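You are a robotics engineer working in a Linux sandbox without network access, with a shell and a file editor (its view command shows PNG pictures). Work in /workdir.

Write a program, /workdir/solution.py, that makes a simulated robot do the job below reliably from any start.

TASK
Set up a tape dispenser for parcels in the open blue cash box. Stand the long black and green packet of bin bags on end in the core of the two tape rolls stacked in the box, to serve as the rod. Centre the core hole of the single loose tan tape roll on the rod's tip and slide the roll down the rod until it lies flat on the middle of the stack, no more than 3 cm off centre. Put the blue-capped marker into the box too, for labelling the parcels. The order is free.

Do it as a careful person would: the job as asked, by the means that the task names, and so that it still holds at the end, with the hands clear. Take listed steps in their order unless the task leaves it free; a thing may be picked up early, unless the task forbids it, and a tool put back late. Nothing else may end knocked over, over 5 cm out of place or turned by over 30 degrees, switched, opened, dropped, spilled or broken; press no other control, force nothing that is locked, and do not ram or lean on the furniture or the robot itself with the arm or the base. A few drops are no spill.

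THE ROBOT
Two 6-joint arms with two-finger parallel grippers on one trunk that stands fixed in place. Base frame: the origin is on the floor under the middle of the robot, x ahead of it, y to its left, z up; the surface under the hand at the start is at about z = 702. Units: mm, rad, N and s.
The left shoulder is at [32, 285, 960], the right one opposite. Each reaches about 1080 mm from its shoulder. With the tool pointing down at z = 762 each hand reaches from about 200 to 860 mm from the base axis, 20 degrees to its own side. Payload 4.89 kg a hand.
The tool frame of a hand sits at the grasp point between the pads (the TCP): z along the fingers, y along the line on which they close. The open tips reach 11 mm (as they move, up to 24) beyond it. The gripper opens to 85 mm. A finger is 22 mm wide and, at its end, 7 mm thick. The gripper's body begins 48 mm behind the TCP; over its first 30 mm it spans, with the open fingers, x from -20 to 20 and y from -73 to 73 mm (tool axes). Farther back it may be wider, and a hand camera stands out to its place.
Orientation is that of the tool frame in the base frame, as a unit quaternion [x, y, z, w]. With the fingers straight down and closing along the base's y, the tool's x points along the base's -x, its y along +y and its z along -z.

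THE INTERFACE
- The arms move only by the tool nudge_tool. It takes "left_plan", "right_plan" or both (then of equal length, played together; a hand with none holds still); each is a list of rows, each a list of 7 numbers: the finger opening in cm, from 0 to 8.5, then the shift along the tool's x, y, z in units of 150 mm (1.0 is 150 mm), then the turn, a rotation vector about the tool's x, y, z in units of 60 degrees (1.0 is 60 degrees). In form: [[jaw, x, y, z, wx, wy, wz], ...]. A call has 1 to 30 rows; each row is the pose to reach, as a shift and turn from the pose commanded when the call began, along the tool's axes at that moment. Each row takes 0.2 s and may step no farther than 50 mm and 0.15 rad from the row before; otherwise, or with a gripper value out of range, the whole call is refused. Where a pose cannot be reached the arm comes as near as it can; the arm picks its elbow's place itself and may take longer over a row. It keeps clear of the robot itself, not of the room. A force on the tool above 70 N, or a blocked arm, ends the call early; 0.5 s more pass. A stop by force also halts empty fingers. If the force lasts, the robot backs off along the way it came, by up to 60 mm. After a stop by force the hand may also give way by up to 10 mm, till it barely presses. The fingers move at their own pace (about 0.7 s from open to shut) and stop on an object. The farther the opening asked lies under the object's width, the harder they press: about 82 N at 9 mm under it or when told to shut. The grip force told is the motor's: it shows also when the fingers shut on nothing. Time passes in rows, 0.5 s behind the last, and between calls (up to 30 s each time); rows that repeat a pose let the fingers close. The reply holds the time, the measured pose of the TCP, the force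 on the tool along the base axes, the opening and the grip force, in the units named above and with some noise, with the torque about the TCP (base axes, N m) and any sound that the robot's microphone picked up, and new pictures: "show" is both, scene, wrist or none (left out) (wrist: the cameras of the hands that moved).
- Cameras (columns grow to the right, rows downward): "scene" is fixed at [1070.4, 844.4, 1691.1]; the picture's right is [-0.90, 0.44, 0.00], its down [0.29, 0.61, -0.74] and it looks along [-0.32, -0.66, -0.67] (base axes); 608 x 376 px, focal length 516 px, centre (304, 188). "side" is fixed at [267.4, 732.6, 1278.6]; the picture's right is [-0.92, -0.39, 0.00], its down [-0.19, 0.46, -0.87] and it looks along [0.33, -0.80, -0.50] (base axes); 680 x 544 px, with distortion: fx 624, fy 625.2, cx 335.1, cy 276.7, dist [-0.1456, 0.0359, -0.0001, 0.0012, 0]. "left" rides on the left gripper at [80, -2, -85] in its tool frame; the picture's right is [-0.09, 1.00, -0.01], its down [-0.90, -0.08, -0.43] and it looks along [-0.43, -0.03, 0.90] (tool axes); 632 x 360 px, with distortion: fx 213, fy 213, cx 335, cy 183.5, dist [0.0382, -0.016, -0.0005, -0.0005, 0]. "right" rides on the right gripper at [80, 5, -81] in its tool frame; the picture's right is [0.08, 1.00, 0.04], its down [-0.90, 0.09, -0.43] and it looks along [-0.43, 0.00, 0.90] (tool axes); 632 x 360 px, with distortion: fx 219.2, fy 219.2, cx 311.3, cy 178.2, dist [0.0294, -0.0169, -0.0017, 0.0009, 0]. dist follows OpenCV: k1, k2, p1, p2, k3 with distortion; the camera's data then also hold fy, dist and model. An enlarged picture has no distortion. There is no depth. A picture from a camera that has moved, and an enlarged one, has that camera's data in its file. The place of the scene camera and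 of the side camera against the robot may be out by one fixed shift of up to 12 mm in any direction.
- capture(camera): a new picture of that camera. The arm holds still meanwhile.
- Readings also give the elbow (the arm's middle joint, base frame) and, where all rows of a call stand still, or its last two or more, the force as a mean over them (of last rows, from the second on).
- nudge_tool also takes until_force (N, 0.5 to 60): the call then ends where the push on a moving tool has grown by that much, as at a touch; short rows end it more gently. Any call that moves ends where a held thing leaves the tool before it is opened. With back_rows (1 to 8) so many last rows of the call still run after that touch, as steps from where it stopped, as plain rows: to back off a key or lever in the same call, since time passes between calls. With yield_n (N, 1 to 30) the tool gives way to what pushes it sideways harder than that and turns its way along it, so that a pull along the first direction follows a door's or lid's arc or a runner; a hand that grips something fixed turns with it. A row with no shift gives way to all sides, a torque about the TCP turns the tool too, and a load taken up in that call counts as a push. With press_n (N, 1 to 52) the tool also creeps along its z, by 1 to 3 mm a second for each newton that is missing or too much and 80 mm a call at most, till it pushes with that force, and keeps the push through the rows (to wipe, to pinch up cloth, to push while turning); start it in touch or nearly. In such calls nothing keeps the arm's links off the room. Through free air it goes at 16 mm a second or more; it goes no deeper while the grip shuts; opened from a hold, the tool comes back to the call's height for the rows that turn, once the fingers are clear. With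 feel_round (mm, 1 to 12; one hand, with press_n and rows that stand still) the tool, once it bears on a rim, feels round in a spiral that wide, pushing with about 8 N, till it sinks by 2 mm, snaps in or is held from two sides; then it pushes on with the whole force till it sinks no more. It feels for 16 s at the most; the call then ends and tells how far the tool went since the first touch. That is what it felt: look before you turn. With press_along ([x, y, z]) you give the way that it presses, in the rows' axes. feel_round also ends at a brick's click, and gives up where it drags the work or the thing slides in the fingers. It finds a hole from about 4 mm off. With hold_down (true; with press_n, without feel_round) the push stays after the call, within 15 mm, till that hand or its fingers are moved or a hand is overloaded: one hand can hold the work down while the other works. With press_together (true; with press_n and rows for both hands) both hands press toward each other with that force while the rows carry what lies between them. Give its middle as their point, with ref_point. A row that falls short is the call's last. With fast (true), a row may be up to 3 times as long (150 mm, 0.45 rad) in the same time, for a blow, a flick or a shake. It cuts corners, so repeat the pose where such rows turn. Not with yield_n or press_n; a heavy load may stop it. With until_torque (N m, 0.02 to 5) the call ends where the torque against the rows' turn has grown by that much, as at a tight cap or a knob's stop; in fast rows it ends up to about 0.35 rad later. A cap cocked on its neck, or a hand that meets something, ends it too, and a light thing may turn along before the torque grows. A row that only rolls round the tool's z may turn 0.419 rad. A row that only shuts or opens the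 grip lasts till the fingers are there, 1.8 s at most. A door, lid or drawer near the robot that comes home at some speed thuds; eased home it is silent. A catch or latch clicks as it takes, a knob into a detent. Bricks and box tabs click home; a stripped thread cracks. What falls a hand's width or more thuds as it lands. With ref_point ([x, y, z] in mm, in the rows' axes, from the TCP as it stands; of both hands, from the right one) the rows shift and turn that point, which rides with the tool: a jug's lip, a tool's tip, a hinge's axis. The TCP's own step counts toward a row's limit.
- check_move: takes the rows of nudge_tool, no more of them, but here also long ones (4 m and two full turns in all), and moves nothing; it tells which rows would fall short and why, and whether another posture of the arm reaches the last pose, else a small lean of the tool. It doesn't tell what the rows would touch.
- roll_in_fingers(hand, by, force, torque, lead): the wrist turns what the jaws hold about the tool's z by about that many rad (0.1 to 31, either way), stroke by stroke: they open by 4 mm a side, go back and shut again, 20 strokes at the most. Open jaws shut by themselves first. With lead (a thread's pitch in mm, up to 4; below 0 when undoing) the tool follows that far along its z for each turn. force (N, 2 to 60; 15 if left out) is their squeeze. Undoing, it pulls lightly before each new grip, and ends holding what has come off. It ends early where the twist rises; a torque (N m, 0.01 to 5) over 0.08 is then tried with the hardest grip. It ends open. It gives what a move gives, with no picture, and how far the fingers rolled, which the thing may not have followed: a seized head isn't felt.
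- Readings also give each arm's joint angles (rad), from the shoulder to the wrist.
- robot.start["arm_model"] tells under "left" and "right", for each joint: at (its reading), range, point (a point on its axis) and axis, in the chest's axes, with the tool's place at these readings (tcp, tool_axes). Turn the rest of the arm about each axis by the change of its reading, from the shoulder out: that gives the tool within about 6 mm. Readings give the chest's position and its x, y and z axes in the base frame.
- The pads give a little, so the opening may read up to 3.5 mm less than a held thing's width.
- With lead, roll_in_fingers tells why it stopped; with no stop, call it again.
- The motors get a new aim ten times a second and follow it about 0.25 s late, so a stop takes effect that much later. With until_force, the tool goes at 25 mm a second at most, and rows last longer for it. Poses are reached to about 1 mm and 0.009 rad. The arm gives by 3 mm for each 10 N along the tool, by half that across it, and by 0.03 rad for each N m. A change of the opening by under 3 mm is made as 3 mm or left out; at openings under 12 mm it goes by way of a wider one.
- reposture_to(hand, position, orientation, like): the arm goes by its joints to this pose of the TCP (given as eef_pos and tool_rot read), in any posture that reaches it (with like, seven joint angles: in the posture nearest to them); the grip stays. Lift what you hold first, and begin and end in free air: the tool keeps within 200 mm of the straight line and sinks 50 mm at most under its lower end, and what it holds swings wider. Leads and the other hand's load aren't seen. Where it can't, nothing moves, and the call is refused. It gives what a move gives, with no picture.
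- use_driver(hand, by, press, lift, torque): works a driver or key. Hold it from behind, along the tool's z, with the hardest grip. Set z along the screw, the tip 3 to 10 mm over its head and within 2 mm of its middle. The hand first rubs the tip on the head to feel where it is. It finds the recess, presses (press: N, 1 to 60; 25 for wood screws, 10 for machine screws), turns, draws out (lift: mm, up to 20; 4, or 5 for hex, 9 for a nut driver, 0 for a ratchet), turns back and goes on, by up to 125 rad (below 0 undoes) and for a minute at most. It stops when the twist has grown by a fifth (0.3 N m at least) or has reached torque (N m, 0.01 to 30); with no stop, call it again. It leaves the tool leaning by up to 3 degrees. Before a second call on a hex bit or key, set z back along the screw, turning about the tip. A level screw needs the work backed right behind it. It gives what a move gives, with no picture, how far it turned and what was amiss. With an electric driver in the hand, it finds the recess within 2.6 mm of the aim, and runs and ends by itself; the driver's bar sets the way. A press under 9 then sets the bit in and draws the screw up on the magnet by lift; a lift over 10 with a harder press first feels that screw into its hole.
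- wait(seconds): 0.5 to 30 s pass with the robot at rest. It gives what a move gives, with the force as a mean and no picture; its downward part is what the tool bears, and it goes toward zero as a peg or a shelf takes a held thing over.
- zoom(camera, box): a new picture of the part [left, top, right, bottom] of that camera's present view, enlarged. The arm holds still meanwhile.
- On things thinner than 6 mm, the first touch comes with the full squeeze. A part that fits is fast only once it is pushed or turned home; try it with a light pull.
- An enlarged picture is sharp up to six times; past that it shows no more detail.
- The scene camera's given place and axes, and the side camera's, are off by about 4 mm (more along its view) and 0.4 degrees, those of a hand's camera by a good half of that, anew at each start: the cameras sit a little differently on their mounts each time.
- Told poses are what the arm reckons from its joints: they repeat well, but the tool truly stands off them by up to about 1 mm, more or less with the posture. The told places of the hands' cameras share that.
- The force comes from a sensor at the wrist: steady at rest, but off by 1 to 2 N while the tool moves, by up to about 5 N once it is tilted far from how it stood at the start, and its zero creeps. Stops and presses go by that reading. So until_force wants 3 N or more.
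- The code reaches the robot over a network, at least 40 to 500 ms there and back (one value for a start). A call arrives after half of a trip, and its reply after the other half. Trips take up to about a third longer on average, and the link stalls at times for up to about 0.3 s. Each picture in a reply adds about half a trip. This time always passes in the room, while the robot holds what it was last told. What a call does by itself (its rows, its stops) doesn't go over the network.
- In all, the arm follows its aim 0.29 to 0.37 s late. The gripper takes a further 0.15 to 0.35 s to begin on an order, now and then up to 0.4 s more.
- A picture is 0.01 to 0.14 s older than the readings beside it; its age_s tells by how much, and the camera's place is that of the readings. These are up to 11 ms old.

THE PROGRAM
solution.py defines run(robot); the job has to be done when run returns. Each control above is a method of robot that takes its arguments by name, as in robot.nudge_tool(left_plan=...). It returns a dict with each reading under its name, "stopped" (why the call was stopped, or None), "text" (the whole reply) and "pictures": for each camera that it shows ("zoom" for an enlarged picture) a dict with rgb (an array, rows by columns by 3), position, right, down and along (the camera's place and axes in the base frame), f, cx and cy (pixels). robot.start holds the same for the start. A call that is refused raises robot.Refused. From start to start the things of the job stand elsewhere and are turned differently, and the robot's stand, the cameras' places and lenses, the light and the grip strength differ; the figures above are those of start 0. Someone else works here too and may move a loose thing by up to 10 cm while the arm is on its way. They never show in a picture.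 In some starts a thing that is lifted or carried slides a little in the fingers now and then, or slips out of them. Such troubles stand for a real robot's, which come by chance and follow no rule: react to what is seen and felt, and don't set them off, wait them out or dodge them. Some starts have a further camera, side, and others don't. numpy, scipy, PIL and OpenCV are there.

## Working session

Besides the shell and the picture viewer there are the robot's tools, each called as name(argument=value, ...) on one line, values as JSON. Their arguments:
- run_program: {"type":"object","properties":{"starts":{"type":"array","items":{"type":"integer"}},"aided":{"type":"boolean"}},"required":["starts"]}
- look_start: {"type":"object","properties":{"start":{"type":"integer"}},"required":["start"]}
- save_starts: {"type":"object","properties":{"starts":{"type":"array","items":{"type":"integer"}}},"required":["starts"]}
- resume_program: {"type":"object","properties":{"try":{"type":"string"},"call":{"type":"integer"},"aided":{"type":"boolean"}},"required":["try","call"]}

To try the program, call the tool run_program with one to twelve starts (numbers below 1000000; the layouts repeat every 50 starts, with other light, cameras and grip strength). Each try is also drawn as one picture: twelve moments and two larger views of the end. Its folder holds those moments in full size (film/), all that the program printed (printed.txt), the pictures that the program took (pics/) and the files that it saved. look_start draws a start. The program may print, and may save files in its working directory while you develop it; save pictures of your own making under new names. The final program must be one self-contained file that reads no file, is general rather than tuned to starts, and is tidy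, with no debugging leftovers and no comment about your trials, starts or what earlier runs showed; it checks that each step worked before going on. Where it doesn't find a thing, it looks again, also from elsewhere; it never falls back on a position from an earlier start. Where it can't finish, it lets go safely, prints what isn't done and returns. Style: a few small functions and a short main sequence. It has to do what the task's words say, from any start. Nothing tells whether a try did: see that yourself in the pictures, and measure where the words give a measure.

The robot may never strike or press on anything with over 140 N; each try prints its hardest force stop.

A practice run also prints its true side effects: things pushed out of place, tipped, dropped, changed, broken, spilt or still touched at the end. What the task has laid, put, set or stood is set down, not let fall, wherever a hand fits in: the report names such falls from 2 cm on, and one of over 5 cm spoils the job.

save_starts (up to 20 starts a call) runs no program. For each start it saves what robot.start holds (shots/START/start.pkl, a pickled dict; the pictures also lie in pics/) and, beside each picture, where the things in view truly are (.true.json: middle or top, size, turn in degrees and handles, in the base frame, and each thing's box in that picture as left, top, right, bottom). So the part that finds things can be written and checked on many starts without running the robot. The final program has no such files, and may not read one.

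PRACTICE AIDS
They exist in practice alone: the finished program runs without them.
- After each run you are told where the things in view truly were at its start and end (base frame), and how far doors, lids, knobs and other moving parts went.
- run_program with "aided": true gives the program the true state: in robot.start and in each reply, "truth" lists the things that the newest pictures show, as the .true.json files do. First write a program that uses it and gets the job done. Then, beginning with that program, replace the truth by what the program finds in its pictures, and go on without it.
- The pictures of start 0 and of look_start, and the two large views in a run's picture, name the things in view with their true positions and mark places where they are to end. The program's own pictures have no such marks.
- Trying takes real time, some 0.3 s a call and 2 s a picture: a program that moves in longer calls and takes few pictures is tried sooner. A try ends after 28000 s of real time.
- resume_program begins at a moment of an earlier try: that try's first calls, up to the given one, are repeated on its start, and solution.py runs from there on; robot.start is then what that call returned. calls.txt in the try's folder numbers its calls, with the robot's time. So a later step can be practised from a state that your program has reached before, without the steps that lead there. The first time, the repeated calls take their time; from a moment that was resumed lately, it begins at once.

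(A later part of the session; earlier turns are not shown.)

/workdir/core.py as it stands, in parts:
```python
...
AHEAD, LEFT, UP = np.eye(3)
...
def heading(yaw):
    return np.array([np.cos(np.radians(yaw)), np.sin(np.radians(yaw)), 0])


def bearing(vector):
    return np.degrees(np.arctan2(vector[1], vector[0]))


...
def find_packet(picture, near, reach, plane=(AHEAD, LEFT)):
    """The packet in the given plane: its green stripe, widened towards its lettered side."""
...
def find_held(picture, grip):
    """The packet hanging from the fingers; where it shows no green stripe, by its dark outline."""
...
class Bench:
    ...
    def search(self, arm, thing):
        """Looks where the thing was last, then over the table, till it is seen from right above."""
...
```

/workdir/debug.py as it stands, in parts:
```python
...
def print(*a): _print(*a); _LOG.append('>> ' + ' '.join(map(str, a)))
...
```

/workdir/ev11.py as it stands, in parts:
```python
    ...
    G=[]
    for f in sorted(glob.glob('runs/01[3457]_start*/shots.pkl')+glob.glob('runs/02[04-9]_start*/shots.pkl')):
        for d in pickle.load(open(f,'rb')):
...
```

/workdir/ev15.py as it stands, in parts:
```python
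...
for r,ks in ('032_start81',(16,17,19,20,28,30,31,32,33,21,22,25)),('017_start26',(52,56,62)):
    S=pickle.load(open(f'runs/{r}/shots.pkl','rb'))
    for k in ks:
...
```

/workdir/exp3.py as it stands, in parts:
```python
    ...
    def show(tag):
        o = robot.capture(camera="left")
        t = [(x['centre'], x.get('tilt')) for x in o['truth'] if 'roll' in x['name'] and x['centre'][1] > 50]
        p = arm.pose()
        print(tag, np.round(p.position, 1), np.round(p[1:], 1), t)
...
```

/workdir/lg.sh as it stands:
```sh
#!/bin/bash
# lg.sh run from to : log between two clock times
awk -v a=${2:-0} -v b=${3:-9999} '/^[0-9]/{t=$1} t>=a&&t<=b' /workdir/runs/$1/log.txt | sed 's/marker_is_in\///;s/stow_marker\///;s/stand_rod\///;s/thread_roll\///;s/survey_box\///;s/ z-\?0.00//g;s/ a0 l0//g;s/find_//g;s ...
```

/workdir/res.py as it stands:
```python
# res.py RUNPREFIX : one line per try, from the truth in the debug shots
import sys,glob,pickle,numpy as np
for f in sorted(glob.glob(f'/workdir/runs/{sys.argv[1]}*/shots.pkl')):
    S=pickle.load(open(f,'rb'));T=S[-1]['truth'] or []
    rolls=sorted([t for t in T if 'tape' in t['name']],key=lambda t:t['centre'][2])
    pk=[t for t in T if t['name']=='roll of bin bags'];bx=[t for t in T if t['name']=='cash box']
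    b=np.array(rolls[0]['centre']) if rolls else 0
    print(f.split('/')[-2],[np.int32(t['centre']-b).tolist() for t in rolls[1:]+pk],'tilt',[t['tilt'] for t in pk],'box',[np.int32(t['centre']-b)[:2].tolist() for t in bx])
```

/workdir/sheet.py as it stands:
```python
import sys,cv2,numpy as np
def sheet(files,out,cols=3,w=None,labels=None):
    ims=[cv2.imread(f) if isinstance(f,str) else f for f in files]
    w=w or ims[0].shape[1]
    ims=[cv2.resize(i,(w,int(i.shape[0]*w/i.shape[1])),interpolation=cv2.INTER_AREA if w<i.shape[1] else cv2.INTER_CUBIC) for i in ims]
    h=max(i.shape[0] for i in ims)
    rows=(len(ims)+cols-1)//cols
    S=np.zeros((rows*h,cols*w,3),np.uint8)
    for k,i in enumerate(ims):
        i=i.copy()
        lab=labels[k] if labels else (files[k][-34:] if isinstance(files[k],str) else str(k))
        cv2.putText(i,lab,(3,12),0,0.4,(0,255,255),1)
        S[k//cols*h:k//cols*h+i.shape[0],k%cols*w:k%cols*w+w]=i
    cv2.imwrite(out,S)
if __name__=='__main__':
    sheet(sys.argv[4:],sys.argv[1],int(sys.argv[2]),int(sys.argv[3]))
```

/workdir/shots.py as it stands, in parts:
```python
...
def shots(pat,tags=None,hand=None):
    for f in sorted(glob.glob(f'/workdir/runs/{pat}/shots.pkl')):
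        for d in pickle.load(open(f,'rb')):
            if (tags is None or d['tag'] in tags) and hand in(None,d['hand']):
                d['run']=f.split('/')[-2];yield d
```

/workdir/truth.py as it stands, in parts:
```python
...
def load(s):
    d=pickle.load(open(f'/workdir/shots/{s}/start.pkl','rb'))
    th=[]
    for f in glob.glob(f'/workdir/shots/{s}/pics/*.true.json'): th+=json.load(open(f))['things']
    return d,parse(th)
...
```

run_program(starts=[82,100,101,102,103,104,105,106,107,108], aided=true)

```text
start 82: the program ran to its end; ended at 496 s after 268 calls; force stops 0; side effects: none; picture: runs/034_start82/film.png
truly, at the start (base frame, mm): roll of bin bags middle [691.0, -95.0, 728.0], turned 21.0 degrees; cash box middle [654.0, 202.0, 729.0], turned -90.0 degrees; spare roll of tape middle [542.0, -247.0, 731.0], turned -41.0 degrees; spare roll of tape middle [663.0, 202.0, 792.0], turned 90.0 degrees; marker pen middle [650.0, 376.0, 709.0], turned -45.0 degrees; cash box's lid middle [780.0, 203.0, 831.0], turned to 105.0 degrees (shut 0.0, open 105.0); stapler arm middle [577.0, 513.0, 742.0], turned to -0.0 degrees (shut 0.0, open 9.0); marker's cap middle [611.0, 414.0, 709.0], turned -45.0 degrees; stapler middle [578.0, 513.0, 718.0], turned 179.0 degrees; roll of packing tape middle [663.0, 202.0, 734.0], turned 90.0 degrees; cash box's key middle [576.0, 195.0, 734.0], turned to -0.0 degrees (shut 0.0, open 90.0)
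truly, at the end (base frame, mm): roll of bin bags middle [674.0, 213.0, 797.0], turned 45.0 degrees; cash box middle [654.0, 202.0, 729.0], turned -90.0 degrees; spare roll of tape middle [675.0, 213.0, 850.0], turned -43.0 degrees; spare roll of tape middle [669.0, 208.0, 792.0], turned 91.0 degrees; marker pen middle [658.0, 265.0, 712.0], turned -90.0 degrees; cash box's lid middle [780.0, 203.0, 831.0], turned to 105.0 degrees (shut 0.0, open 105.0); roll of packing tape middle [664.0, 203.0, 734.0], turned 90.0 degrees; cash box's key middle [576.0, 195.0, 734.0], turned to -0.0 degrees (shut 0.0, open 90.0); marker's cap middle [603.0, 265.0, 712.0], turned -90.0 degrees; stapler arm middle [577.0, 513.0, 742.0], turned to -0.0 degrees (shut 0.0, open 9.0); stapler middle [578.0, 513.0, 718.0], turned 179.0 degrees
truly, parts that move: cash box's lid turns from 0 (shut) to 105 (open) degrees: 105 at the start, 105 to 105 on the way, 105 at the end; stapler arm turns from 0 (shut) to 9 (open) degrees: -0 at the start, -0 to -0 on the way, -0 at the end; cash box's key turns from 0 (shut) to 90 (open) degrees: -0 at the start, -0 to -0 on the way, -0 at the end
Setback: the load slipped out of the fingers
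Setback: the load slipped out of the fingers
Setback: something is in the way
Setback: the packet had to be brought into the open first
Setback: the load slipped out of the fingers
Setback: the load slipped out of the fingers

start 100: the program ran to its end; ended at 201 s after 130 calls; force stops 0; side effects: none; picture: runs/034_start100/film.png
truly, at the start (base frame, mm): roll of bin bags middle [593.0, -257.0, 728.0], turned -28.0 degrees; cash box middle [705.0, 122.0, 730.0], turned -94.0 degrees; spare roll of tape middle [755.0, -362.0, 731.0], turned 52.0 degrees; spare roll of tape middle [714.0, 121.0, 792.0], turned 86.0 degrees; marker pen middle [716.0, 294.0, 709.0], turned -51.0 degrees; stapler arm middle [700.0, 440.0, 745.0], turned to -0.0 degrees (shut 0.0, open 9.0); marker's cap middle [679.0, 337.0, 709.0], turned -51.0 degrees; cash box's lid middle [834.0, 112.0, 834.0], turned to 105.0 degrees (shut 0.0, open 105.0); stapler middle [701.0, 440.0, 719.0], turned -161.0 degrees; roll of packing tape middle [714.0, 121.0, 734.0], turned 86.0 degrees; cash box's key middle [625.0, 121.0, 734.0], turned to -0.0 degrees (shut 0.0, open 90.0)
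truly, at the end (base frame, mm): roll of bin bags middle [723.0, 118.0, 799.0], turned 1.0 degrees; cash box middle [705.0, 122.0, 730.0], turned -94.0 degrees; spare roll of tape middle [721.0, 117.0, 850.0], turned 53.0 degrees; spare roll of tape middle [717.0, 120.0, 792.0], turned 86.0 degrees; marker pen middle [715.0, 181.0, 711.0], turned -94.0 degrees; cash box's lid middle [834.0, 112.0, 834.0], turned to 105.0 degrees (shut 0.0, open 105.0); roll of packing tape middle [714.0, 121.0, 734.0], turned 86.0 degrees; cash box's key middle [625.0, 121.0, 734.0], turned to -0.0 degrees (shut 0.0, open 90.0); marker's cap middle [658.0, 186.0, 712.0], turned -94.0 degrees; stapler arm middle [700.0, 440.0, 745.0], turned to -0.0 degrees (shut 0.0, open 9.0); stapler middle [701.0, 440.0, 719.0], turned -161.0 degrees; striped scarf middle [1083.0, -279.0, 847.0], its own corners [[922.0, -272.0, 821.0], [1013.0, -136.0, 812.0], [1013.0, -134.0, 827.0], [918.0, -271.0, 843.0]], 26% lying open; folded pyjama trousers middle [1065.0, -297.0, 807.0]
truly, parts that move: stapler arm turns from 0 (shut) to 9 (open) degrees: -0 at the start, -0 to -0 on the way, -0 at the end; cash box's lid turns from 0 (shut) to 105 (open) degrees: 105 at the start, 105 to 105 on the way, 105 at the end; cash box's key turns from 0 (shut) to 90 (open) degrees: -0 at the start, -0 to -0 on the way, -0 at the end

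start 101: the program ran to its end; ended at 279 s after 155 calls; force stops 0; side effects: none; picture: runs/034_start101/film.png
truly, at the start (base frame, mm): roll of bin bags middle [647.0, -322.0, 724.0], turned -102.0 degrees; cash box middle [636.0, 37.0, 726.0], turned -96.0 degrees; spare roll of tape middle [503.0, -505.0, 727.0], turned -67.0 degrees; spare roll of tape middle [645.0, 36.0, 788.0], turned 84.0 degrees; marker pen middle [651.0, 209.0, 705.0], turned -50.0 degrees; cash box's lid middle [761.0, 24.0, 827.0], turned to 105.0 degrees (shut 0.0, open 105.0); roll of packing tape middle [645.0, 36.0, 730.0], turned 84.0 degrees; cash box's key middle [558.0, 38.0, 730.0], turned to -0.0 degrees (shut 0.0, open 90.0); marker's cap middle [616.0, 252.0, 706.0], turned -50.0 degrees; stapler arm middle [689.0, 344.0, 742.0], turned to -0.0 degrees (shut 0.0, open 9.0); stapler middle [691.0, 344.0, 715.0], turned 174.0 degrees; striped scarf middle [1002.0, -375.0, 844.0], its own corners [[842.0, -363.0, 818.0], [936.0, -230.0, 808.0], [936.0, -228.0, 824.0], [838.0, -362.0, 839.0]], 26% lying open
truly, at the end (base frame, mm): roll of bin bags middle [644.0, 33.0, 791.0], turned 38.0 degrees; cash box middle [637.0, 37.0, 726.0], turned -96.0 degrees; spare roll of tape middle [640.0, 32.0, 846.0], turned -68.0 degrees; spare roll of tape middle [649.0, 37.0, 788.0], turned 84.0 degrees; marker pen middle [647.0, 98.0, 708.0], turned -96.0 degrees; cash box's lid middle [761.0, 24.0, 827.0], turned to 105.0 degrees (shut 0.0, open 105.0); roll of packing tape middle [646.0, 36.0, 730.0], turned 84.0 degrees; cash box's key middle [558.0, 38.0, 730.0], turned to -0.0 degrees (shut 0.0, open 90.0); marker's cap middle [592.0, 104.0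, 708.0], turned -96.0 degrees; stapler arm middle [689.0, 344.0, 742.0], turned to -0.0 degrees (shut 0.0, open 9.0); stapler middle [691.0, 344.0, 715.0], turned 174.0 degrees; striped scarf middle [1002.0, -375.0, 844.0], its own corners [[842.0, -363.0, 818.0], [936.0, -230.0, 808.0], [936.0, -228.0, 824.0], [838.0, -362.0, 839.0]], 26% lying open; folded pyjama trousers middle [984.0, -393.0, 803.0]; clear plastic bag middle [1009.0, -401.0, 790.0]; folded joggers middle [992.0, -390.0, 774.0]
truly, parts that move: cash box's lid turns from 0 (shut) to 105 (open) degrees: 105 at the start, 105 to 105 on the way, 105 at the end; cash box's key turns from 0 (shut) to 90 (open) degrees: -0 at the start, -0 to -0 on the way, -0 at the end; stapler arm turns from 0 (shut) to 9 (open) degrees: -0 at the start, -0 to -0 on the way, -0 at the end
Setback: the load slipped out of the fingers

start 102: the program ran to its end; ended at 1095 s after 619 calls; force stops 0; side effects: spare tape tipped; picture: runs/034_start102/film.png
truly, at the start (base frame, mm): roll of bin bags middle [625.0, -239.0, 716.0], turned -178.0 degrees; cash box middle [659.0, 110.0, 717.0], turned -92.0 degrees; spare roll of tape middle [584.0, -577.0, 720.0], turned -35.0 degrees; spare roll of tape middle [668.0, 110.0, 781.0], turned 88.0 degrees; marker pen middle [664.0, 289.0, 697.0], turned 21.0 degrees; cash box's lid middle [781.0, 107.0, 817.0], turned to 105.0 degrees (shut 0.0, open 105.0); roll of packing tape middle [667.0, 110.0, 723.0], turned 88.0 degrees; cash box's key middle [582.0, 106.0, 721.0], turned to -0.0 degrees (shut 0.0, open 90.0); marker's cap middle [644.0, 339.0, 697.0], turned 21.0 degrees; stapler arm middle [668.0, 435.0, 731.0], turned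 to -0.0 degrees (shut 0.0, open 9.0); striped scarf middle [1053.0, -274.0, 836.0], its own corners [[893.0, -273.0, 810.0], [977.0, -133.0, 800.0], [977.0, -132.0, 816.0], [889.0, -273.0, 832.0]], 26% lying open; stapler middle [669.0, 436.0, 707.0], turned -153.0 degrees; folded pyjama trousers middle [1036.0, -293.0, 796.0]; folded vest middle [1064.0, -293.0, 821.0]; clear plastic bag middle [1062.0, -299.0, 782.0]; folded joggers middle [1045.0, -290.0, 766.0]
truly, at the end (base frame, mm): roll of bin bags middle [674.0, 100.0, 783.0], turned 125.0 degrees; cash box middle [659.0, 110.0, 717.0], turned -92.0 degrees; spare roll of tape middle [668.0, 97.0, 839.0], turned 49.0 degrees; spare roll of tape middle [669.0, 107.0, 781.0], turned 89.0 degrees; marker pen middle [661.0, 176.0, 700.0], turned 88.0 degrees; cash box's lid middle [781.0, 107.0, 817.0], turned to 105.0 degrees (shut 0.0, open 105.0); roll of packing tape middle [667.0, 110.0, 723.0], turned 88.0 degrees; cash box's key middle [582.0, 106.0, 721.0], turned to -0.0 degrees (shut 0.0, open 90.0); marker's cap middle [607.0, 178.0, 700.0], turned 88.0 degrees; stapler arm middle [668.0, 435.0, 731.0], turned to -0.0 degrees (shut 0.0, open 9.0); stapler middle [669.0, 436.0, 707.0], turned -153.0 degrees
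truly, parts that move: cash box's lid turns from 0 (shut) to 105 (open) degrees: 105 at the start, 105 to 105 on the way, 105 at the end; cash box's key turns from 0 (shut) to 90 (open) degrees: -0 at the start, -0 to -0 on the way, -0 at the end; stapler arm turns from 0 (shut) to 9 (open) degrees: -0 at the start, -0 to -0 on the way, -0 at the end
Setback: the packet has been moved
Setback: the load slipped out of the fingers
Setback: the load slipped out of the fingers
Setback: the packet sits badly in the fingers
Setback: the load slipped out of the fingers
Setback: the load slipped out of the fingers
Setback: the load slipped out of the fingers
Setback: the packet had to be brought into the open first
Setback: the load slipped out of the fingers
Setback: the load slipped out of the fingers
Setback: the load slipped out of the fingers
Setback: the packet sits badly in the fingers
Setback: the packet has been moved
Setback: the load slipped out of the fingers
Setback: the packet sits badly in the fingers
Setback: the load slipped out of the fingers
Setback: the load slipped out of the fingers
Setback: the load slipped out of the fingers
Setback: the load slipped out of the fingers
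Setback: the load slipped out of the fingers

start 103: the program ran to its end; ended at 259 s after 130 calls; force stops 0; side effects: none; picture: runs/034_start103/film.png
truly, at the start (base frame, mm): roll of bin bags middle [695.0, -159.0, 726.0], turned 92.0 degrees; cash box middle [658.0, 144.0, 727.0], turned -94.0 degrees; spare roll of tape middle [671.0, -335.0, 730.0], turned -20.0 degrees; spare roll of tape middle [666.0, 144.0, 790.0], turned 86.0 degrees; marker pen middle [668.0, 322.0, 707.0], turned 19.0 degrees; cash box's lid middle [780.0, 137.0, 827.0], turned to 105.0 degrees (shut 0.0, open 105.0); cash box's key middle [581.0, 142.0, 731.0], turned to -0.0 degrees (shut 0.0, open 90.0); roll of packing tape middle [666.0, 144.0, 732.0], turned 86.0 degrees; stapler arm middle [653.0, 453.0, 743.0], turned to -0.0 degrees (shut 0.0, open 9.0); marker's cap middle [650.0, 373.0, 707.0], turned 19.0 degrees; stapler middle [654.0, 454.0, 717.0], turned -148.0 degrees
truly, at the end (base frame, mm): roll of bin bags middle [677.0, 141.0, 793.0], turned 177.0 degrees; cash box middle [658.0, 144.0, 727.0], turned -94.0 degrees; spare roll of tape middle [674.0, 139.0, 848.0], turned -18.0 degrees; spare roll of tape middle [669.0, 143.0, 790.0], turned 87.0 degrees; marker pen middle [664.0, 208.0, 710.0], turned 85.0 degrees; cash box's lid middle [780.0, 137.0, 827.0], turned to 105.0 degrees (shut 0.0, open 105.0); roll of packing tape middle [666.0, 144.0, 732.0], turned 86.0 degrees; cash box's key middle [581.0, 142.0, 731.0], turned to -0.0 degrees (shut 0.0, open 90.0); marker's cap middle [610.0, 212.0, 710.0], turned 85.0 degrees; stapler arm middle [653.0, 453.0, 743.0], turned to -0.0 degrees (shut 0.0, open 9.0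); stapler middle [654.0, 454.0, 717.0], turned -148.0 degrees; striped scarf middle [1040.0, -252.0, 846.0], its own corners [[880.0, -247.0, 820.0], [968.0, -109.0, 810.0], [968.0, -108.0, 826.0], [875.0, -246.0, 841.0]], 26% lying open; folded pyjama trousers middle [1022.0, -270.0, 805.0]
truly, parts that move: cash box's lid turns from 0 (shut) to 105 (open) degrees: 105 at the start, 105 to 105 on the way, 105 at the end; cash box's key turns from 0 (shut) to 90 (open) degrees: -0 at the start, -0 to -0 on the way, -0 at the end; stapler arm turns from 0 (shut) to 9 (open) degrees: -0 at the start, -0 to -0 on the way, -0 at the end

start 104: the program ran to its end; ended at 219 s after 134 calls; force stops 0; side effects: none; picture: runs/034_start104/film.png
truly, at the start (base frame, mm): roll of bin bags middle [624.0, -28.0, 720.0], turned 116.0 degrees; cash box middle [670.0, 213.0, 721.0], turned -85.0 degrees; spare roll of tape middle [832.0, -343.0, 724.0], turned 110.0 degrees; spare roll of tape middle [678.0, 214.0, 785.0], turned 95.0 degrees; marker pen middle [656.0, 388.0, 701.0], turned 26.0 degrees; stapler arm middle [601.0, 516.0, 733.0], turned to -0.0 degrees (shut 0.0, open 9.0); marker's cap middle [632.0, 436.0, 701.0], turned 26.0 degrees; stapler middle [602.0, 517.0, 710.0], turned -125.0 degrees; cash box's key middle [595.0, 201.0, 725.0], turned to -0.0 degrees (shut 0.0, open 90.0); cash box's lid middle [791.0, 223.0, 820.0], turned to 105.0 degrees (shut 0.0, open 105.0); roll of packing tape middle [678.0, 214.0, 727.0], turned 95.0 degrees
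truly, at the end (base frame, mm): roll of bin bags middle [690.0, 213.0, 787.0], turned 177.0 degrees; cash box middle [670.0, 213.0, 721.0], turned -85.0 degrees; spare roll of tape middle [684.0, 214.0, 843.0], turned 110.0 degrees; spare roll of tape middle [682.0, 215.0, 785.0], turned 95.0 degrees; marker pen middle [665.0, 280.0, 704.0], turned 95.0 degrees; cash box's lid middle [791.0, 223.0, 820.0], turned to 105.0 degrees (shut 0.0, open 105.0); roll of packing tape middle [678.0, 214.0, 727.0], turned 94.0 degrees; cash box's key middle [595.0, 201.0, 725.0], turned to -0.0 degrees (shut 0.0, open 90.0); marker's cap middle [612.0, 275.0, 704.0], turned 95.0 degrees; stapler arm middle [601.0, 516.0, 733.0], turned to -0.0 degrees (shut 0.0, open 9.0); stapler middle [602.0, 517.0, 710.0], turned -125.0 degrees
truly, parts that move: stapler arm turns from 0 (shut) to 9 (open) degrees: -0 at the start, -0 to -0 on the way, -0 at the end; cash box's key turns from 0 (shut) to 90 (open) degrees: -0 at the start, -0 to -0 on the way, -0 at the end; cash box's lid turns from 0 (shut) to 105 (open) degrees: 105 at the start, 105 to 105 on the way, 105 at the end

start 105: the program ran to its end; ended at 303 s after 166 calls; force stops 0; side effects: none; picture: runs/034_start105/film.png
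truly, at the start (base frame, mm): roll of bin bags middle [674.0, -424.0, 720.0], turned 100.0 degrees; cash box middle [642.0, 18.0, 722.0], turned -97.0 degrees; spare roll of tape middle [477.0, -473.0, 723.0], turned 121.0 degrees; spare roll of tape middle [651.0, 17.0, 784.0], turned 83.0 degrees; marker pen middle [665.0, 196.0, 701.0], turned -141.0 degrees; cash box's lid middle [771.0, 3.0, 827.0], turned to 105.0 degrees (shut 0.0, open 105.0); roll of packing tape middle [651.0, 17.0, 726.0], turned 83.0 degrees; marker's cap middle [630.0, 240.0, 701.0], turned -141.0 degrees; cash box's key middle [561.0, 21.0, 726.0], turned to -0.0 degrees (shut 0.0, open 90.0); stapler arm middle [608.0, 381.0, 733.0], turned to -0.0 degrees (shut 0.0, open 9.0); stapler middle [609.0, 381.0, 709.0], turned 169.0 degrees
truly, at the end (base frame, mm): roll of bin bags middle [662.0, 15.0, 792.0], turned -179.0 degrees; cash box middle [642.0, 18.0, 722.0], turned -97.0 degrees; spare roll of tape middle [659.0, 14.0, 842.0], turned 124.0 degrees; spare roll of tape middle [656.0, 16.0, 784.0], turned 83.0 degrees; marker pen middle [656.0, 81.0, 704.0], turned -97.0 degrees; cash box's lid middle [771.0, 3.0, 827.0], turned to 105.0 degrees (shut 0.0, open 105.0); roll of packing tape middle [651.0, 17.0, 726.0], turned 83.0 degrees; cash box's key middle [561.0, 21.0, 726.0], turned to -0.0 degrees (shut 0.0, open 90.0); marker's cap middle [600.0, 89.0, 704.0], turned -97.0 degrees; striped scarf middle [1006.0, -392.0, 839.0], its own corners [[847.0, -377.0, 813.0], [943.0, -245.0, 804.0], [943.0, -243.0, 820.0], [842.0, -376.0, 835.0]], 26% lying open; folded pyjama trousers middle [987.0, -409.0, 799.0]; clear plastic bag middle [1012.0, -417.0, 785.0]; folded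 vest middle [1015.0, -412.0, 825.0]; folded joggers middle [996.0, -407.0, 769.0]
truly, parts that move: cash box's lid turns from 0 (shut) to 105 (open) degrees: 105 at the start, 105 to 105 on the way, 105 at the end; cash box's key turns from 0 (shut) to 90 (open) degrees: -0 at the start, -0 to -0 on the way, -0 at the end; stapler arm turns from 0 (shut) to 9 (open) degrees: -0 at the start, -0 to -0 on the way, -0 at the end
Setback: the packet sits badly in the fingers

start 106: the program ran to its end; ended at 249 s after 130 calls; force stops 0; side effects: none; picture: runs/034_start106/film.png
truly, at the start (base frame, mm): roll of bin bags middle [614.0, -254.0, 736.0], turned 109.0 degrees; cash box middle [684.0, 125.0, 738.0], turned -91.0 degrees; spare roll of tape middle [751.0, -323.0, 739.0], turned -131.0 degrees; spare roll of tape middle [693.0, 125.0, 800.0], turned 89.0 degrees; marker pen middle [690.0, 304.0, 717.0], turned -135.0 degrees; cash box's lid middle [814.0, 122.0, 843.0], turned to 105.0 degrees (shut 0.0, open 105.0); cash box's key middle [604.0, 120.0, 742.0], turned to -0.0 degrees (shut 0.0, open 90.0); roll of packing tape middle [693.0, 125.0, 742.0], turned 89.0 degrees; marker's cap middle [651.0, 345.0, 717.0], turned -135.0 degrees; stapler arm middle [682.0, 424.0, 754.0], turned to -0.0 degrees (shut 0.0, open 9.0); stapler middle [683.0, 424.0, 727.0], turned 165.0 degrees
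truly, at the end (base frame, mm): roll of bin bags middle [702.0, 127.0, 808.0], turned 1.0 degrees; cash box middle [685.0, 125.0, 738.0], turned -91.0 degrees; spare roll of tape middle [699.0, 129.0, 858.0], turned -129.0 degrees; spare roll of tape middle [697.0, 126.0, 800.0], turned 89.0 degrees; marker pen middle [695.0, 191.0, 720.0], turned -91.0 degrees; cash box's lid middle [814.0, 122.0, 843.0], turned to 105.0 degrees (shut 0.0, open 105.0); roll of packing tape middle [694.0, 125.0, 742.0], turned 89.0 degrees; cash box's key middle [604.0, 120.0, 742.0], turned to -0.0 degrees (shut 0.0, open 90.0); marker's cap middle [638.0, 192.0, 720.0], turned -91.0 degrees; stapler arm middle [682.0, 424.0, 754.0], turned to -0.0 degrees (shut 0.0, open 9.0); stapler middle [683.0, 424.0, 727.0], turned 165.0 degrees
truly, parts that move: cash box's lid turns from 0 (shut) to 105 (open) degrees: 105 at the start, 105 to 105 on the way, 105 at the end; cash box's key turns from 0 (shut) to 90 (open) degrees: -0 at the start, -0 to -0 on the way, -0 at the end; stapler arm turns from 0 (shut) to 9 (open) degrees: -0 at the start, -0 to -0 on the way, -0 at the end

start 107: the program ran to its end; ended at 236 s after 132 calls; force stops 0; side effects: none; picture: runs/034_start107/film.png
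truly, at the start (base frame, mm): roll of bin bags middle [601.0, -98.0, 721.0], turned 33.0 degrees; cash box middle [635.0, 123.0, 723.0], turned -90.0 degrees; spare roll of tape middle [515.0, -309.0, 725.0], turned 53.0 degrees; spare roll of tape middle [643.0, 123.0, 786.0], turned 90.0 degrees; marker pen middle [630.0, 296.0, 702.0], turned -47.0 degrees; cash box's lid middle [761.0, 124.0, 825.0], turned to 105.0 degrees (shut 0.0, open 105.0); cash box's key middle [556.0, 116.0, 727.0], turned to -0.0 degrees (shut 0.0, open 90.0); roll of packing tape middle [643.0, 123.0, 728.0], turned 90.0 degrees; marker's cap middle [590.0, 335.0, 703.0], turned -47.0 degrees; stapler arm middle [644.0, 427.0, 738.0], turned to -0.0 degrees (shut 0.0, open 9.0); stapler middle [645.0, 427.0, 712.0], turned 174.0 degrees
truly, at the end (base frame, mm): roll of bin bags middle [654.0, 122.0, 791.0], turned 176.0 degrees; cash box middle [635.0, 123.0, 723.0], turned -90.0 degrees; spare roll of tape middle [649.0, 121.0, 844.0], turned 55.0 degrees; spare roll of tape middle [646.0, 123.0, 786.0], turned 91.0 degrees; marker pen middle [639.0, 184.0, 705.0], turned -90.0 degrees; cash box's lid middle [761.0, 124.0, 825.0], turned to 105.0 degrees (shut 0.0, open 105.0); roll of packing tape middle [643.0, 123.0, 728.0], turned 91.0 degrees; cash box's key middle [556.0, 116.0, 727.0], turned to -0.0 degrees (shut 0.0, open 90.0); marker's cap middle [584.0, 185.0, 705.0], turned -90.0 degrees; stapler arm middle [644.0, 427.0, 738.0], turned to -0.0 degrees (shut 0.0, open 9.0); stapler middle [645.0, 427.0, 712.0], turned 174.0 degrees
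truly, parts that move: cash box's lid turns from 0 (shut) to 105 (open) degrees: 105 at the start, 105 to 105 on the way, 105 at the end; cash box's key turns from 0 (shut) to 90 (open) degrees: -0 at the start, -0 to -0 on the way, -0 at the end; stapler arm turns from 0 (shut) to 9 (open) degrees: -0 at the start, -0 to -0 on the way, -0 at the end

start 108: the program ran to its end; ended at 306 s after 200 calls; force stops 0; side effects: none; picture: runs/034_start108/film.png
truly, at the start (base frame, mm): roll of bin bags middle [598.0, -175.0, 735.0], turned -61.0 degrees; cash box middle [712.0, 77.0, 737.0], turned -95.0 degrees; spare roll of tape middle [748.0, -348.0, 738.0], turned 123.0 degrees; spare roll of tape middle [721.0, 76.0, 799.0], turned 85.0 degrees; marker pen middle [726.0, 249.0, 716.0], turned -52.0 degrees; stapler arm middle [677.0, 393.0, 750.0], turned to -0.0 degrees (shut 0.0, open 9.0); marker's cap middle [690.0, 293.0, 716.0], turned -52.0 degrees; cash box's lid middle [840.0, 65.0, 841.0], turned to 105.0 degrees (shut 0.0, open 105.0); cash box's key middle [631.0, 78.0, 741.0], turned to -0.0 degrees (shut 0.0, open 90.0); stapler middle [678.0, 392.0, 725.0], turned 165.0 degrees; roll of packing tape middle [721.0, 76.0, 741.0], turned 85.0 degrees
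truly, at the end (base frame, mm): roll of bin bags middle [725.0, 83.0, 806.0], turned 41.0 degrees; cash box middle [712.0, 77.0, 737.0], turned -95.0 degrees; spare roll of tape middle [722.0, 87.0, 857.0], turned 168.0 degrees; spare roll of tape middle [722.0, 78.0, 799.0], turned 84.0 degrees; marker pen middle [726.0, 138.0, 718.0], turned -96.0 degrees; cash box's lid middle [840.0, 65.0, 841.0], turned to 105.0 degrees (shut 0.0, open 105.0); roll of packing tape middle [721.0, 76.0, 741.0], turned 85.0 degrees; cash box's key middle [631.0, 78.0, 741.0], turned to -0.0 degrees (shut 0.0, open 90.0); marker's cap middle [670.0, 144.0, 719.0], turned -96.0 degrees; stapler arm middle [677.0, 393.0, 750.0], turned to -0.0 degrees (shut 0.0, open 9.0); striped scarf middle [1081.0, -332.0, 854.0], its own corners [[921.0, -321.0, 828.0], [1014.0, -187.0, 819.0], [1014.0, -185.0, 834.0], [916.0, -320.0, 850.0]], 26% lying open; folded pyjama trousers middle [1062.0, -349.0, 814.0]; stapler middle [678.0, 392.0, 725.0], turned 165.0 degrees; clear plastic bag middle [1087.0, -357.0, 800.0]
truly, parts that move: stapler arm turns from 0 (shut) to 9 (open) degrees: -0 at the start, -0 to -0 on the way, -0 at the end; cash box's lid turns from 0 (shut) to 105 (open) degrees: 105 at the start, 105 to 105 on the way, 105 at the end; cash box's key turns from 0 (shut) to 90 (open) degrees: -0 at the start, -0 to -0 on the way, -0 at the end
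Setback: the packet has been moved
Setback: the load slipped out of the fingers
Setback: the load slipped out of the fingers
```

```bash
cd /workdir; python3 res.py 034; python3 rods.py 034; grep -h -B2 "sits badly" runs/034_start10[25]/log.txt | cut -c1-330; grep -o "('spare rol[^)]*)" runs/034_start102/log.txt; grep -B1 slipped runs/034_start102/log.txt | grep "^[0-9]" | cut -c1-130
```

```text
034_start100 [[3, -1, 58], [7, -4, 116], [9, -3, 65]] tilt [84] box [[-9, 1]]
034_start101 [[3, 1, 58], [-6, -4, 116], [-2, -3, 61]] tilt [102] box [[-9, 1]]
034_start102 [[2, -3, 58], [1, -13, 116], [7, -10, 60]] tilt [84] box [[-8, 0]]
034_start103 [[3, -1, 58], [8, -5, 116], [11, -3, 61]] tilt [86] box [[-8, 0]]
034_start104 [[4, 1, 58], [6, 0, 116], [12, -1, 60]] tilt [85] box [[-8, -1]]
034_start105 [[5, -1, 58], [8, -3, 116], [11, -2, 66]] tilt [85] box [[-9, 1]]
034_start106 [[3, 1, 58], [5, 4, 116], [8, 2, 66]] tilt [85] box [[-9, 0]]
034_start107 [[3, 0, 58], [6, -2, 116], [11, -1, 63]] tilt [86] box [[-8, 0]]
034_start108 [[1, 2, 58], [1, 11, 116], [4, 7, 65]] tilt [83] box [[-9, 1]]
034_start82 [[5, 5, 58], [11, 10, 116], [10, 10, 63]] tilt [82] box [[-10, -1]]
034_start10 tilt 84 yaw 1.0 rod [ 9. -3.] top [ 3. -1.] lean [6. 0.] [189.0, 50.0, 53.0]
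034_start10 tilt 97 yaw 41.0 rod [-6. -2.] top [3. 1.] lean [ 5. -1.] [184.0, 49.0, 51.0]
034_start10 tilt 84 yaw 125.0 rod [  6. -10.] top [ 1. -3.] lean [-1.  6.] [180.0, 48.0, 50.0]
034_start10 tilt 86 yaw 177.0 rod [11. -3.] top [ 3. -1.] lean [5. 0.] [180.0, 48.0, 50.0]
034_start10 tilt 84 yaw 177.0 rod [12. -1.] top [4. 1.] lean [ 6. -0.] [178.0, 47.0, 50.0]
034_start10 tilt 84 yaw -179.0 rod [12. -2.] top [ 5. -1.] lean [5. 0.] [190.0, 50.0, 53.0]
034_start10 tilt 84 yaw 1.0 rod [10.  2.] top [3. 1.] lean [ 5. -2.] [190.0, 50.0, 53.0]
034_start10 tilt 86 yaw 176.0 rod [11. -1.] top [3. 0.] lean [5. 0.] [185.0, 49.0, 51.0]
034_start10 tilt 82 yaw 41.0 rod [4. 8.] top [1. 2.] lean [-2. -5.] [189.0, 50.0, 53.0]
034_start82 tilt 83 yaw 45.0 rod [11. 10.] top [6. 6.] lean [-1. -5.] [184.0, 49.0, 51.0]
220.1 r stand_rod/fetch_packet [662, 110, 991] y-0 p-62 r0 o46.0 g27 F[0, -3, 3] 
  shot 32 [('roll of b', [687, 115, 919], 17, 107)] | find_ring [669.4, 111.7, 810.1] a0 z0.00 l0 w76.5 | find_packet [690.6, 109.6, 910.1] a180 z0.95 l197 w45.0
>> Setback: the packet sits badly in the fingers
--
575.9 r stand_rod/fetch_packet [660, 110, 990] y-0 p-62 r-0 o46.0 g26 F[0, -3, 3] 
  shot 78 [('roll of b', [671, 114, 914], 76, 94)] | find_ring [669.6, 111.5, 810.1] a0 z0.00 l0 w76.5 | find_packet [670.5, 110.0, 903.0] a180 z1.00 l201 w44.6
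>> Setback: the packet sits badly in the fingers
--
727.2 r stand_rod/fetch_packet [662, 110, 992] y-0 p-62 r0 o47.2 g27 F[0, -2, 2] 
  shot 95 [('roll of b', [684, 109, 921], 1, 96)] | find_ring [669.6, 111.4, 810.1] a0 z0.00 l0 w75.9 | find_packet [685.8, 109.8, 914.4] a180 z0.99 l193 w44.9
>> Setback: the packet sits badly in the fingers
--
115.8 r stand_rod/fetch_packet [644, 16, 994] y0 p-62 r-0 o50.8 g39 F[-1, -2, -6] 
  shot 18 [('roll of b', [651, 17, 1007], -89, 90)] | find_ring [650.2, 14.9, 813.7] a0 z0.00 l0 w76.8 | find_packet [649.7, 16.1, 1002.2] a0 z1.00 l154 w29.8
>> Setback: the packet sits badly in the fingers
('spare rol', [584, -577, 720], -35, 0)
('spare rol', [668, 110, 781], 88, 0)
('spare rol', [669, 107, 781], 89, 0)
('spare rol', [583, -577, 720], -34, 0)
('spare rol', [654, -116, 720], 49, 180)
('spare rol', [668, 97, 839], 49, 180)
132.8 r stand_rod/fetch_packet [654, -130, 934] y0 p-28 r0 o35.2 g0 F[0, -1, 2] stopped in row 12 (right hand): the held thing lef
176.2 r stand_rod/fetch_packet [652, -134, 927] y0 p-24 r-0 o35.2 g0 F[0, -1, 1] stopped in row 12 (right hand): the held thing le
273.2 r stand_rod/fetch_packet/stand_by/rise [684, -159, 811] y-4 p28 r0 o35.2 g0 F[0, -1, -2] stopped in row 5 (right hand): the 
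314.9 r stand_rod/fetch_packet [648, -144, 913] y0 p-18 r-0 o35.2 g0 F[0, -1, 2] stopped in row 10 (right hand): the held thing le
357.9 r stand_rod/fetch_packet [658, -121, 949] y0 p-34 r0 o35.2 g0 F[0, -1, 3] stopped in row 15 (right hand): the held thing lef
446.8 r stand_rod/fetch_packet [657, -120, 949] y-0 p-34 r-0 o35.2 g0 F[0, -2, 2] stopped in row 15 (right hand): the held thing l
487.9 r stand_rod/fetch_packet/stand_by [627, -210, 812] y-0 p28 r0 o35.2 g0 F[-1, 0, -1] stopped in row 5 (right hand): the held 
528.1 r stand_rod/fetch_packet/stand_by [628, -210, 811] y2 p28 r0 o35.2 g0 F[0, -1, -1] stopped in row 3 (right hand): the held t
672.5 r stand_rod/fetch_packet/stand_by [628, -210, 811] y148 p28 r-1 o34.8 g0 F[-1, 0, 1] stopped in row 12 (right hand): the hel
734.3 r free_hands/put_back [637, -181, 856] y0 p8 r-0 o34.8 g0 F[-1, 0, 0] stopped in row 10 (right hand): the held thing left th
776.3 r stand_rod/fetch_packet [642, -167, 878] y0 p-2 r-0 o35.2 g0 F[0, -1, 0] stopped in row 8 (right hand): the held thing left
900.2 r thread_roll/rise [541, -576, 810] y-90 p0 r-0 o0.0 g21 F[0, 0, -1] stopped in row 4 (right hand): the held thing left the 
956.9 r thread_roll [630, 50, 958] y-90 p-0 r0 o0.0 g18 F[0, 0, 0] stopped in row 7 (right hand): the held thing left the tool; th
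1011.8 r thread_roll/rise [617, -118, 808] y-90 p0 r0 o0.0 g22 F[-1, -1, 0] stopped in row 1 (right hand): the held thing left the
```

```bash
cd /workdir && W=200 ./lg.sh 034_start105 70 100 | grep -e shot -e "take/creep" ; cat > ev16.py <<'E'
import pickle,glob,sys,numpy as np,re
from core import *
D=[]
for f in sorted(glob.glob('runs/01[3457]_start*/shots.pkl')+glob.glob('runs/02*_start*/shots.pkl')+glob.glob('runs/03*_start*/shots.pkl')):
    S=pickle.load(open(f,'rb'))
    idx=[i for i,d in enumerate(S) if 'gauge' in d['tag']]
    if not idx or idx[-1]+1>=len(S): continue
    i=idx[-1]; d=S[i+1]
    rod=[t for t in d['truth'] or [] if t['name']=='roll of bin bags']; bot=[t for t in d['truth'] or [] if t['name']=='roll of packing tape'] or [t for t in S[0]['truth'] if t['name']=='roll of packing tape']
    if not rod or not bot: continue
    off=np.subtract(rod[0]['centre'],bot[0]['centre'])
    if np.hypot(*off[:2])>50: continue
    g=heading(rod[0]['yaw']); g*=np.sign(g@off)*(1 if rod[0]['tilt']<90 else -1)
    j=max((k for k in range(i) if 'locate_packet/search' in S[k]['tag'] or ('search' in S[k]['tag'] and S[k]['hand']=='right')),default=None)
    if j is None: continue
    tl=[t for t in S[j]['truth'] if t['name']=='roll of bin bags'][0]
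    top=find_packet(S[j]['pic'],np.array(tl['centre']),50)
    held=find_held(S[i]['pic'],np.array([float(x) for x in re.search(r'\[(.*?)\]',[l for l in open(f.replace('shots.pkl','log.txt')).read().split(f'  shot {i} ')[0].split('\n') if ' r ' in l[:12]][-1]).group(1).split(',')]))
    if not top or not held: continue
    seams=held.length>169 or held.width<15
    est=bearing(AHEAD*(39-top.width)+LEFT*(held.width-39)*seams)
    D.append(dict(run=f.split('/')[1],green=bearing(g),est=est,top=top.width,side=held.width,l=held.length,tilt=tl['tilt'],i=i,j=j,shots=[S[j],S[i-1],S[i]]))
pickle.dump(D,open('my/green.pkl','wb'))
n=0
for d in sorted(D,key=lambda d:d['green']):
    if abs(d['green'])<6 and abs(d['est'])<6:
        n+=1
        if n%8: continue
    print(d['run'],'green %.0f est %.0f top %.1f side %.1f l %.0f tilt %d'%(d['green'],d['est'],d['top'],d['side'],d['l'],d['tilt']))
print(len(D),n)
E
python3 ev16.py
```

```text
  shot 11  | ring [476.1,-470.3,752.7] w80.4
  shot 12  | ring [478.3,-469.1,752.7] w80.0
  shot 13  | packet [675.3,-420.3,720.7] a99 l191 w14.6
  shot 14  | packet [675.2,-420.5,720.7] a99 l192 w16.1
  shot 15  | packet [679.1,-425.1,720.7] a99 l193 w15.3
  shot 16  | packet [679.2,-425.0,720.7] a99 l193 w14.4
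97.2 r fetch_packet/pick/take/creep [683,-467,727] y-80 p28 o72.0 g0 F[-2,2,1] 
  shot 17 [('roll of b',[694,-480,720],101,2)] | packet [693.4,-455.6,720.7] a101 l140 w13.4
026_start60 green -169 est -180 top 48.0 side 22.0 l 155 tilt 167
014_start13 green -159 est -107 top 46.2 side 14.9 l 170 tilt 151
029_start82 green -122 est -95 top 42.3 side 0.0 l 113 tilt 115
026_start56 green -120 est -134 top 51.3 side 26.2 l 192 tilt 118
028_start73 green -56 est -80 top 31.9 side 0.0 l 113 tilt 56
034_start102 green -55 est -96 top 42.9 side 0.0 l 112 tilt 56
015_start18 green -44 est -80 top 32.6 side 4.7 l 174 tilt 56
017_start23 green -6 est 0 top 13.3 side 26.8 l 152 tilt 2
025_start39 green -3 est 0 top 13.8 side 27.7 l 155 tilt 2
017_start24 green -2 est 0 top 14.6 side 27.7 l 160 tilt 2
025_start36 green -2 est 0 top 13.4 side 27.0 l 161 tilt 2
029_start84 green -2 est 0 top 14.2 side 27.7 l 164 tilt 2
025_start37 green -1 est 0 top 13.4 side 26.3 l 158 tilt 2
034_start105 green 1 est 0 top 14.2 side 29.2 l 164 tilt 2
026_start58 green 1 est 0 top 13.1 side 48.0 l 163 tilt 2
034_start106 green 1 est 26 top 16.3 side 50.0 l 173 tilt 2
025_start55 green 2 est 26 top 14.5 side 50.9 l 171 tilt 2
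029_start59 green 2 est 0 top 11.3 side 47.0 l 157 tilt 2
028_start76 green 3 est -20 top 15.0 side 30.3 l 170 tilt 2
027_start67 green 8 est 0 top 11.3 side 34.5 l 156 tilt 2
028_start70 green 8 est -15 top 17.4 side 33.2 l 170 tilt 2
015_start9 green 16 est 0 top 11.1 side 32.0 l 159 tilt 2
014_start9 green 19 est 12 top 12.1 side 44.9 l 178 tilt 2
029_start79 green 30 est 94 top 39.5 side 46.7 l 185 tilt 56
027_start66 green 38 est 104 top 41.4 side 48.8 l 197 tilt 56
034_start101 green 41 est 13 top 13.2 side 45.0 l 190 tilt 56
034_start108 green 41 est 113 top 43.4 side 49.1 l 195 tilt 56
034_start82 green 45 est 110 top 41.2 side 44.8 l 189 tilt 56
029_start89 green 47 est 43 top 31.7 side 45.7 l 189 tilt 56
020_start26 green 106 est 141 top 49.7 side 47.7 l 190 tilt 105
024_start20 green 131 est 148 top 52.1 side 47.1 l 196 tilt 118
93 70
```

```bash
cd /workdir && cat > ev17.py <<'E'
import pickle,numpy as np,cv2
from sheet import sheet
D=pickle.load(open('my/green.pkl','rb'))
ims=[];lab=[]
sel=[d for d in sorted(D,key=lambda d:d['green']) if d['tilt']>10]+[d for d in D if d['tilt']<10][40:45]
for d in sel:
    s=d['shots'][1];im=s['pic']['rgb'][:,:,::-1]
    cx=int(s['pic']['cx'])
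    ims.append(np.ascontiguousarray(im[:,cx-100:cx+80]));lab.append('%s g%.0f t%d'%(d['run'][9:],d['green'],d['tilt']))
sheet(ims[:21],'my/show.png',7,labels=lab)
E
python3 ev17.py
```

```text
(no output)
```

View /workdir/my/show.png

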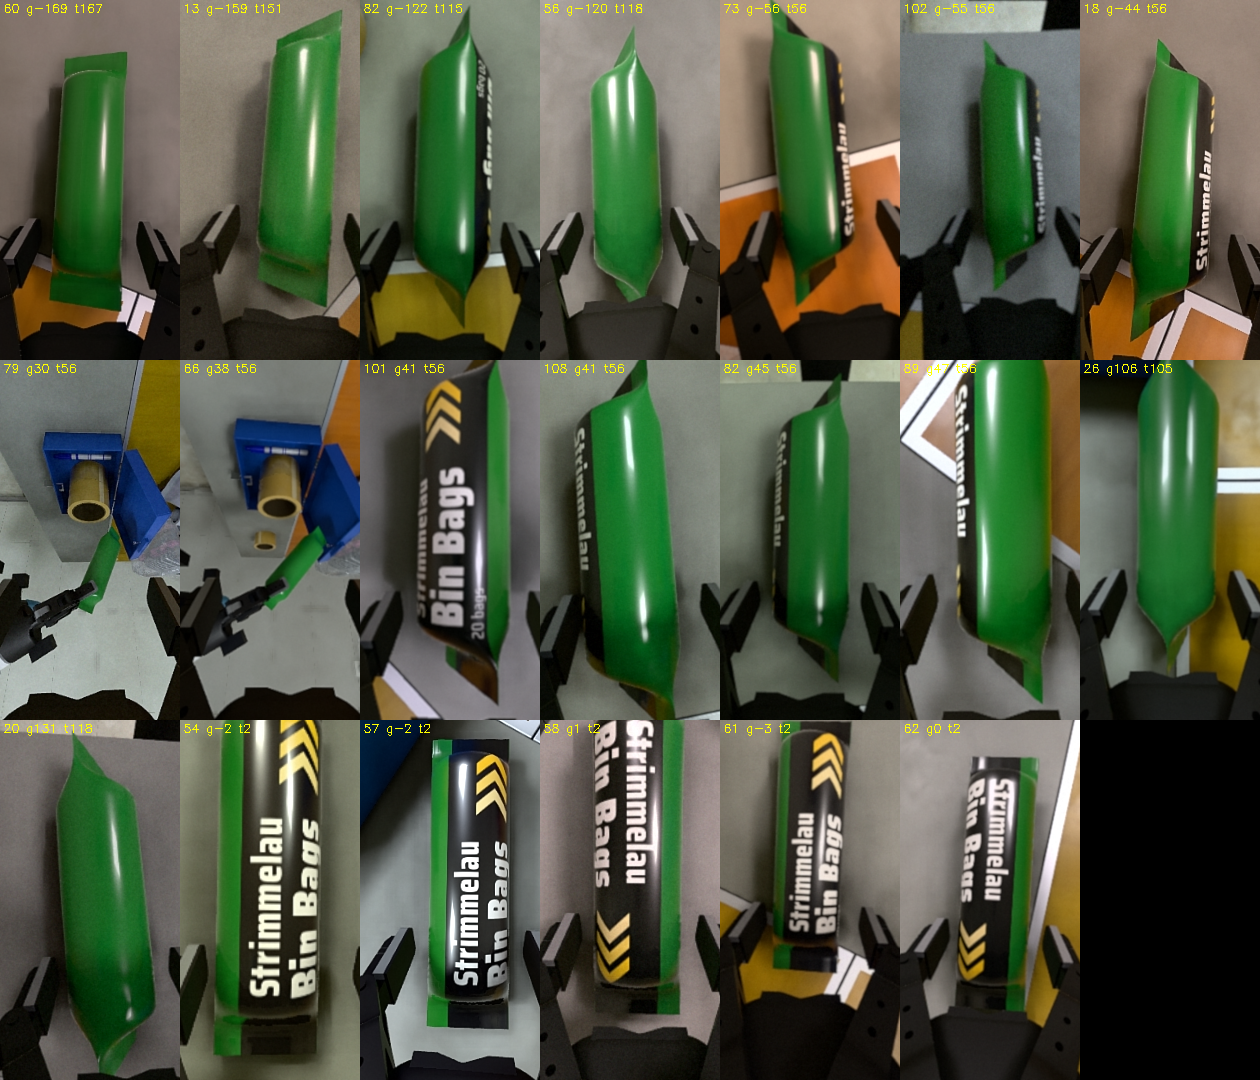

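```bash
cd /workdir && python3 - <<'E'
import pickle,re,numpy as np
D=pickle.load(open('my/green.pkl','rb'))
out=[]
for d in D:
    if d['run']<'02': continue
    L=open(f"runs/{d['run']}/log.txt").read().split('\n')
    a=[l for l in L if 'stand_rod/touch_down/creep' in l][-1:];b=[l for l in L if 'stand_rod/touch_down ' in l][-1:]
    if not b: continue
    z=lambda l:float(re.search(r'\[.*?, .*?, (.*?)\]',l).group(1))
    out.append((round(d['l']),z(b[0])-z(a[0])+16,d['tilt']))
print(sorted(out))
for d in D:
    seams=d['l']>177 or d['side']<15
    est=(0 if d['top']<45 else 180) if not seams else (50 if d['top']<45 else 125)*(1 if d['side']>39 else -1)
    e=(est-d['green']+180)%360-180
    if abs(e)>12: print(d['run'],round(e))
E
```

```text
[(112, -4.0, 56), (113, -8.0, 56), (113, 2.0, 115), (150, 3.0, 2), (151, 6.0, 2), (152, -3.0, 2), (152, 1.0, 2), (152, 3.0, 2), (153, 0.0, 2), (153, 1.0, 2), (154, -4.0, 2), (154, -3.0, 2), (155, -2.0, 2), (155, 2.0, 2), (155, 2.0, 167), (156, -4.0, 2), (156, -2.0, 2), (156, 1.0, 2), (156, 2.0, 2), (157, -4.0, 2), (157, -3.0, 2), (157, -2.0, 2), (157, -1.0, 2), (157, 1.0, 2), (157, 4.0, 2), (158, -4.0, 2), (158, -4.0, 2), (158, -3.0, 0), (158, -1.0, 2), (158, 2.0, 2), (158, 2.0, 2), (159, -3.0, 2), (159, -1.0, 2), (159, 0.0, 2), (160, 1.0, 2), (161, -4.0, 2), (161, -4.0, 2), (161, -4.0, 2), (161, -3.0, 2), (161, -3.0, 2), (161, -2.0, 2), (162, 0.0, 2), (162, 1.0, 2), (162, 2.0, 2), (162, 2.0, 2), (163, -5.0, 2), (163, -2.0, 2), (164, -6.0, 2), (164, -4.0, 2), (164, -1.0, 2), (164, -1.0, 2), (164, 1.0, 2), (165, -3.0, 2), (165, -3.0, 2), (165, 0.0, 2), (166, -1.0, 2), (167, -3.0, 2), (167, -2.0, 2), (168, -3.0, 2), (168, -2.0, 2), (170, -3.0, 2), (170, 11.0, 2), (171, -1.0, 2), (173, -4.0, 2), (185, -10.0, 56), (189, -14.0, 56),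 (189, -11.0, 56), (190, -11.0, 105), (190, -9.0, 56), (192, -7.0, 118), (195, -11.0, 56), (196, -7.0, 118), (197, -14.0, 56)]
014_start13 34
014_start9 31
015_start9 -16
020_start26 19
029_start79 20
029_start82 72
```

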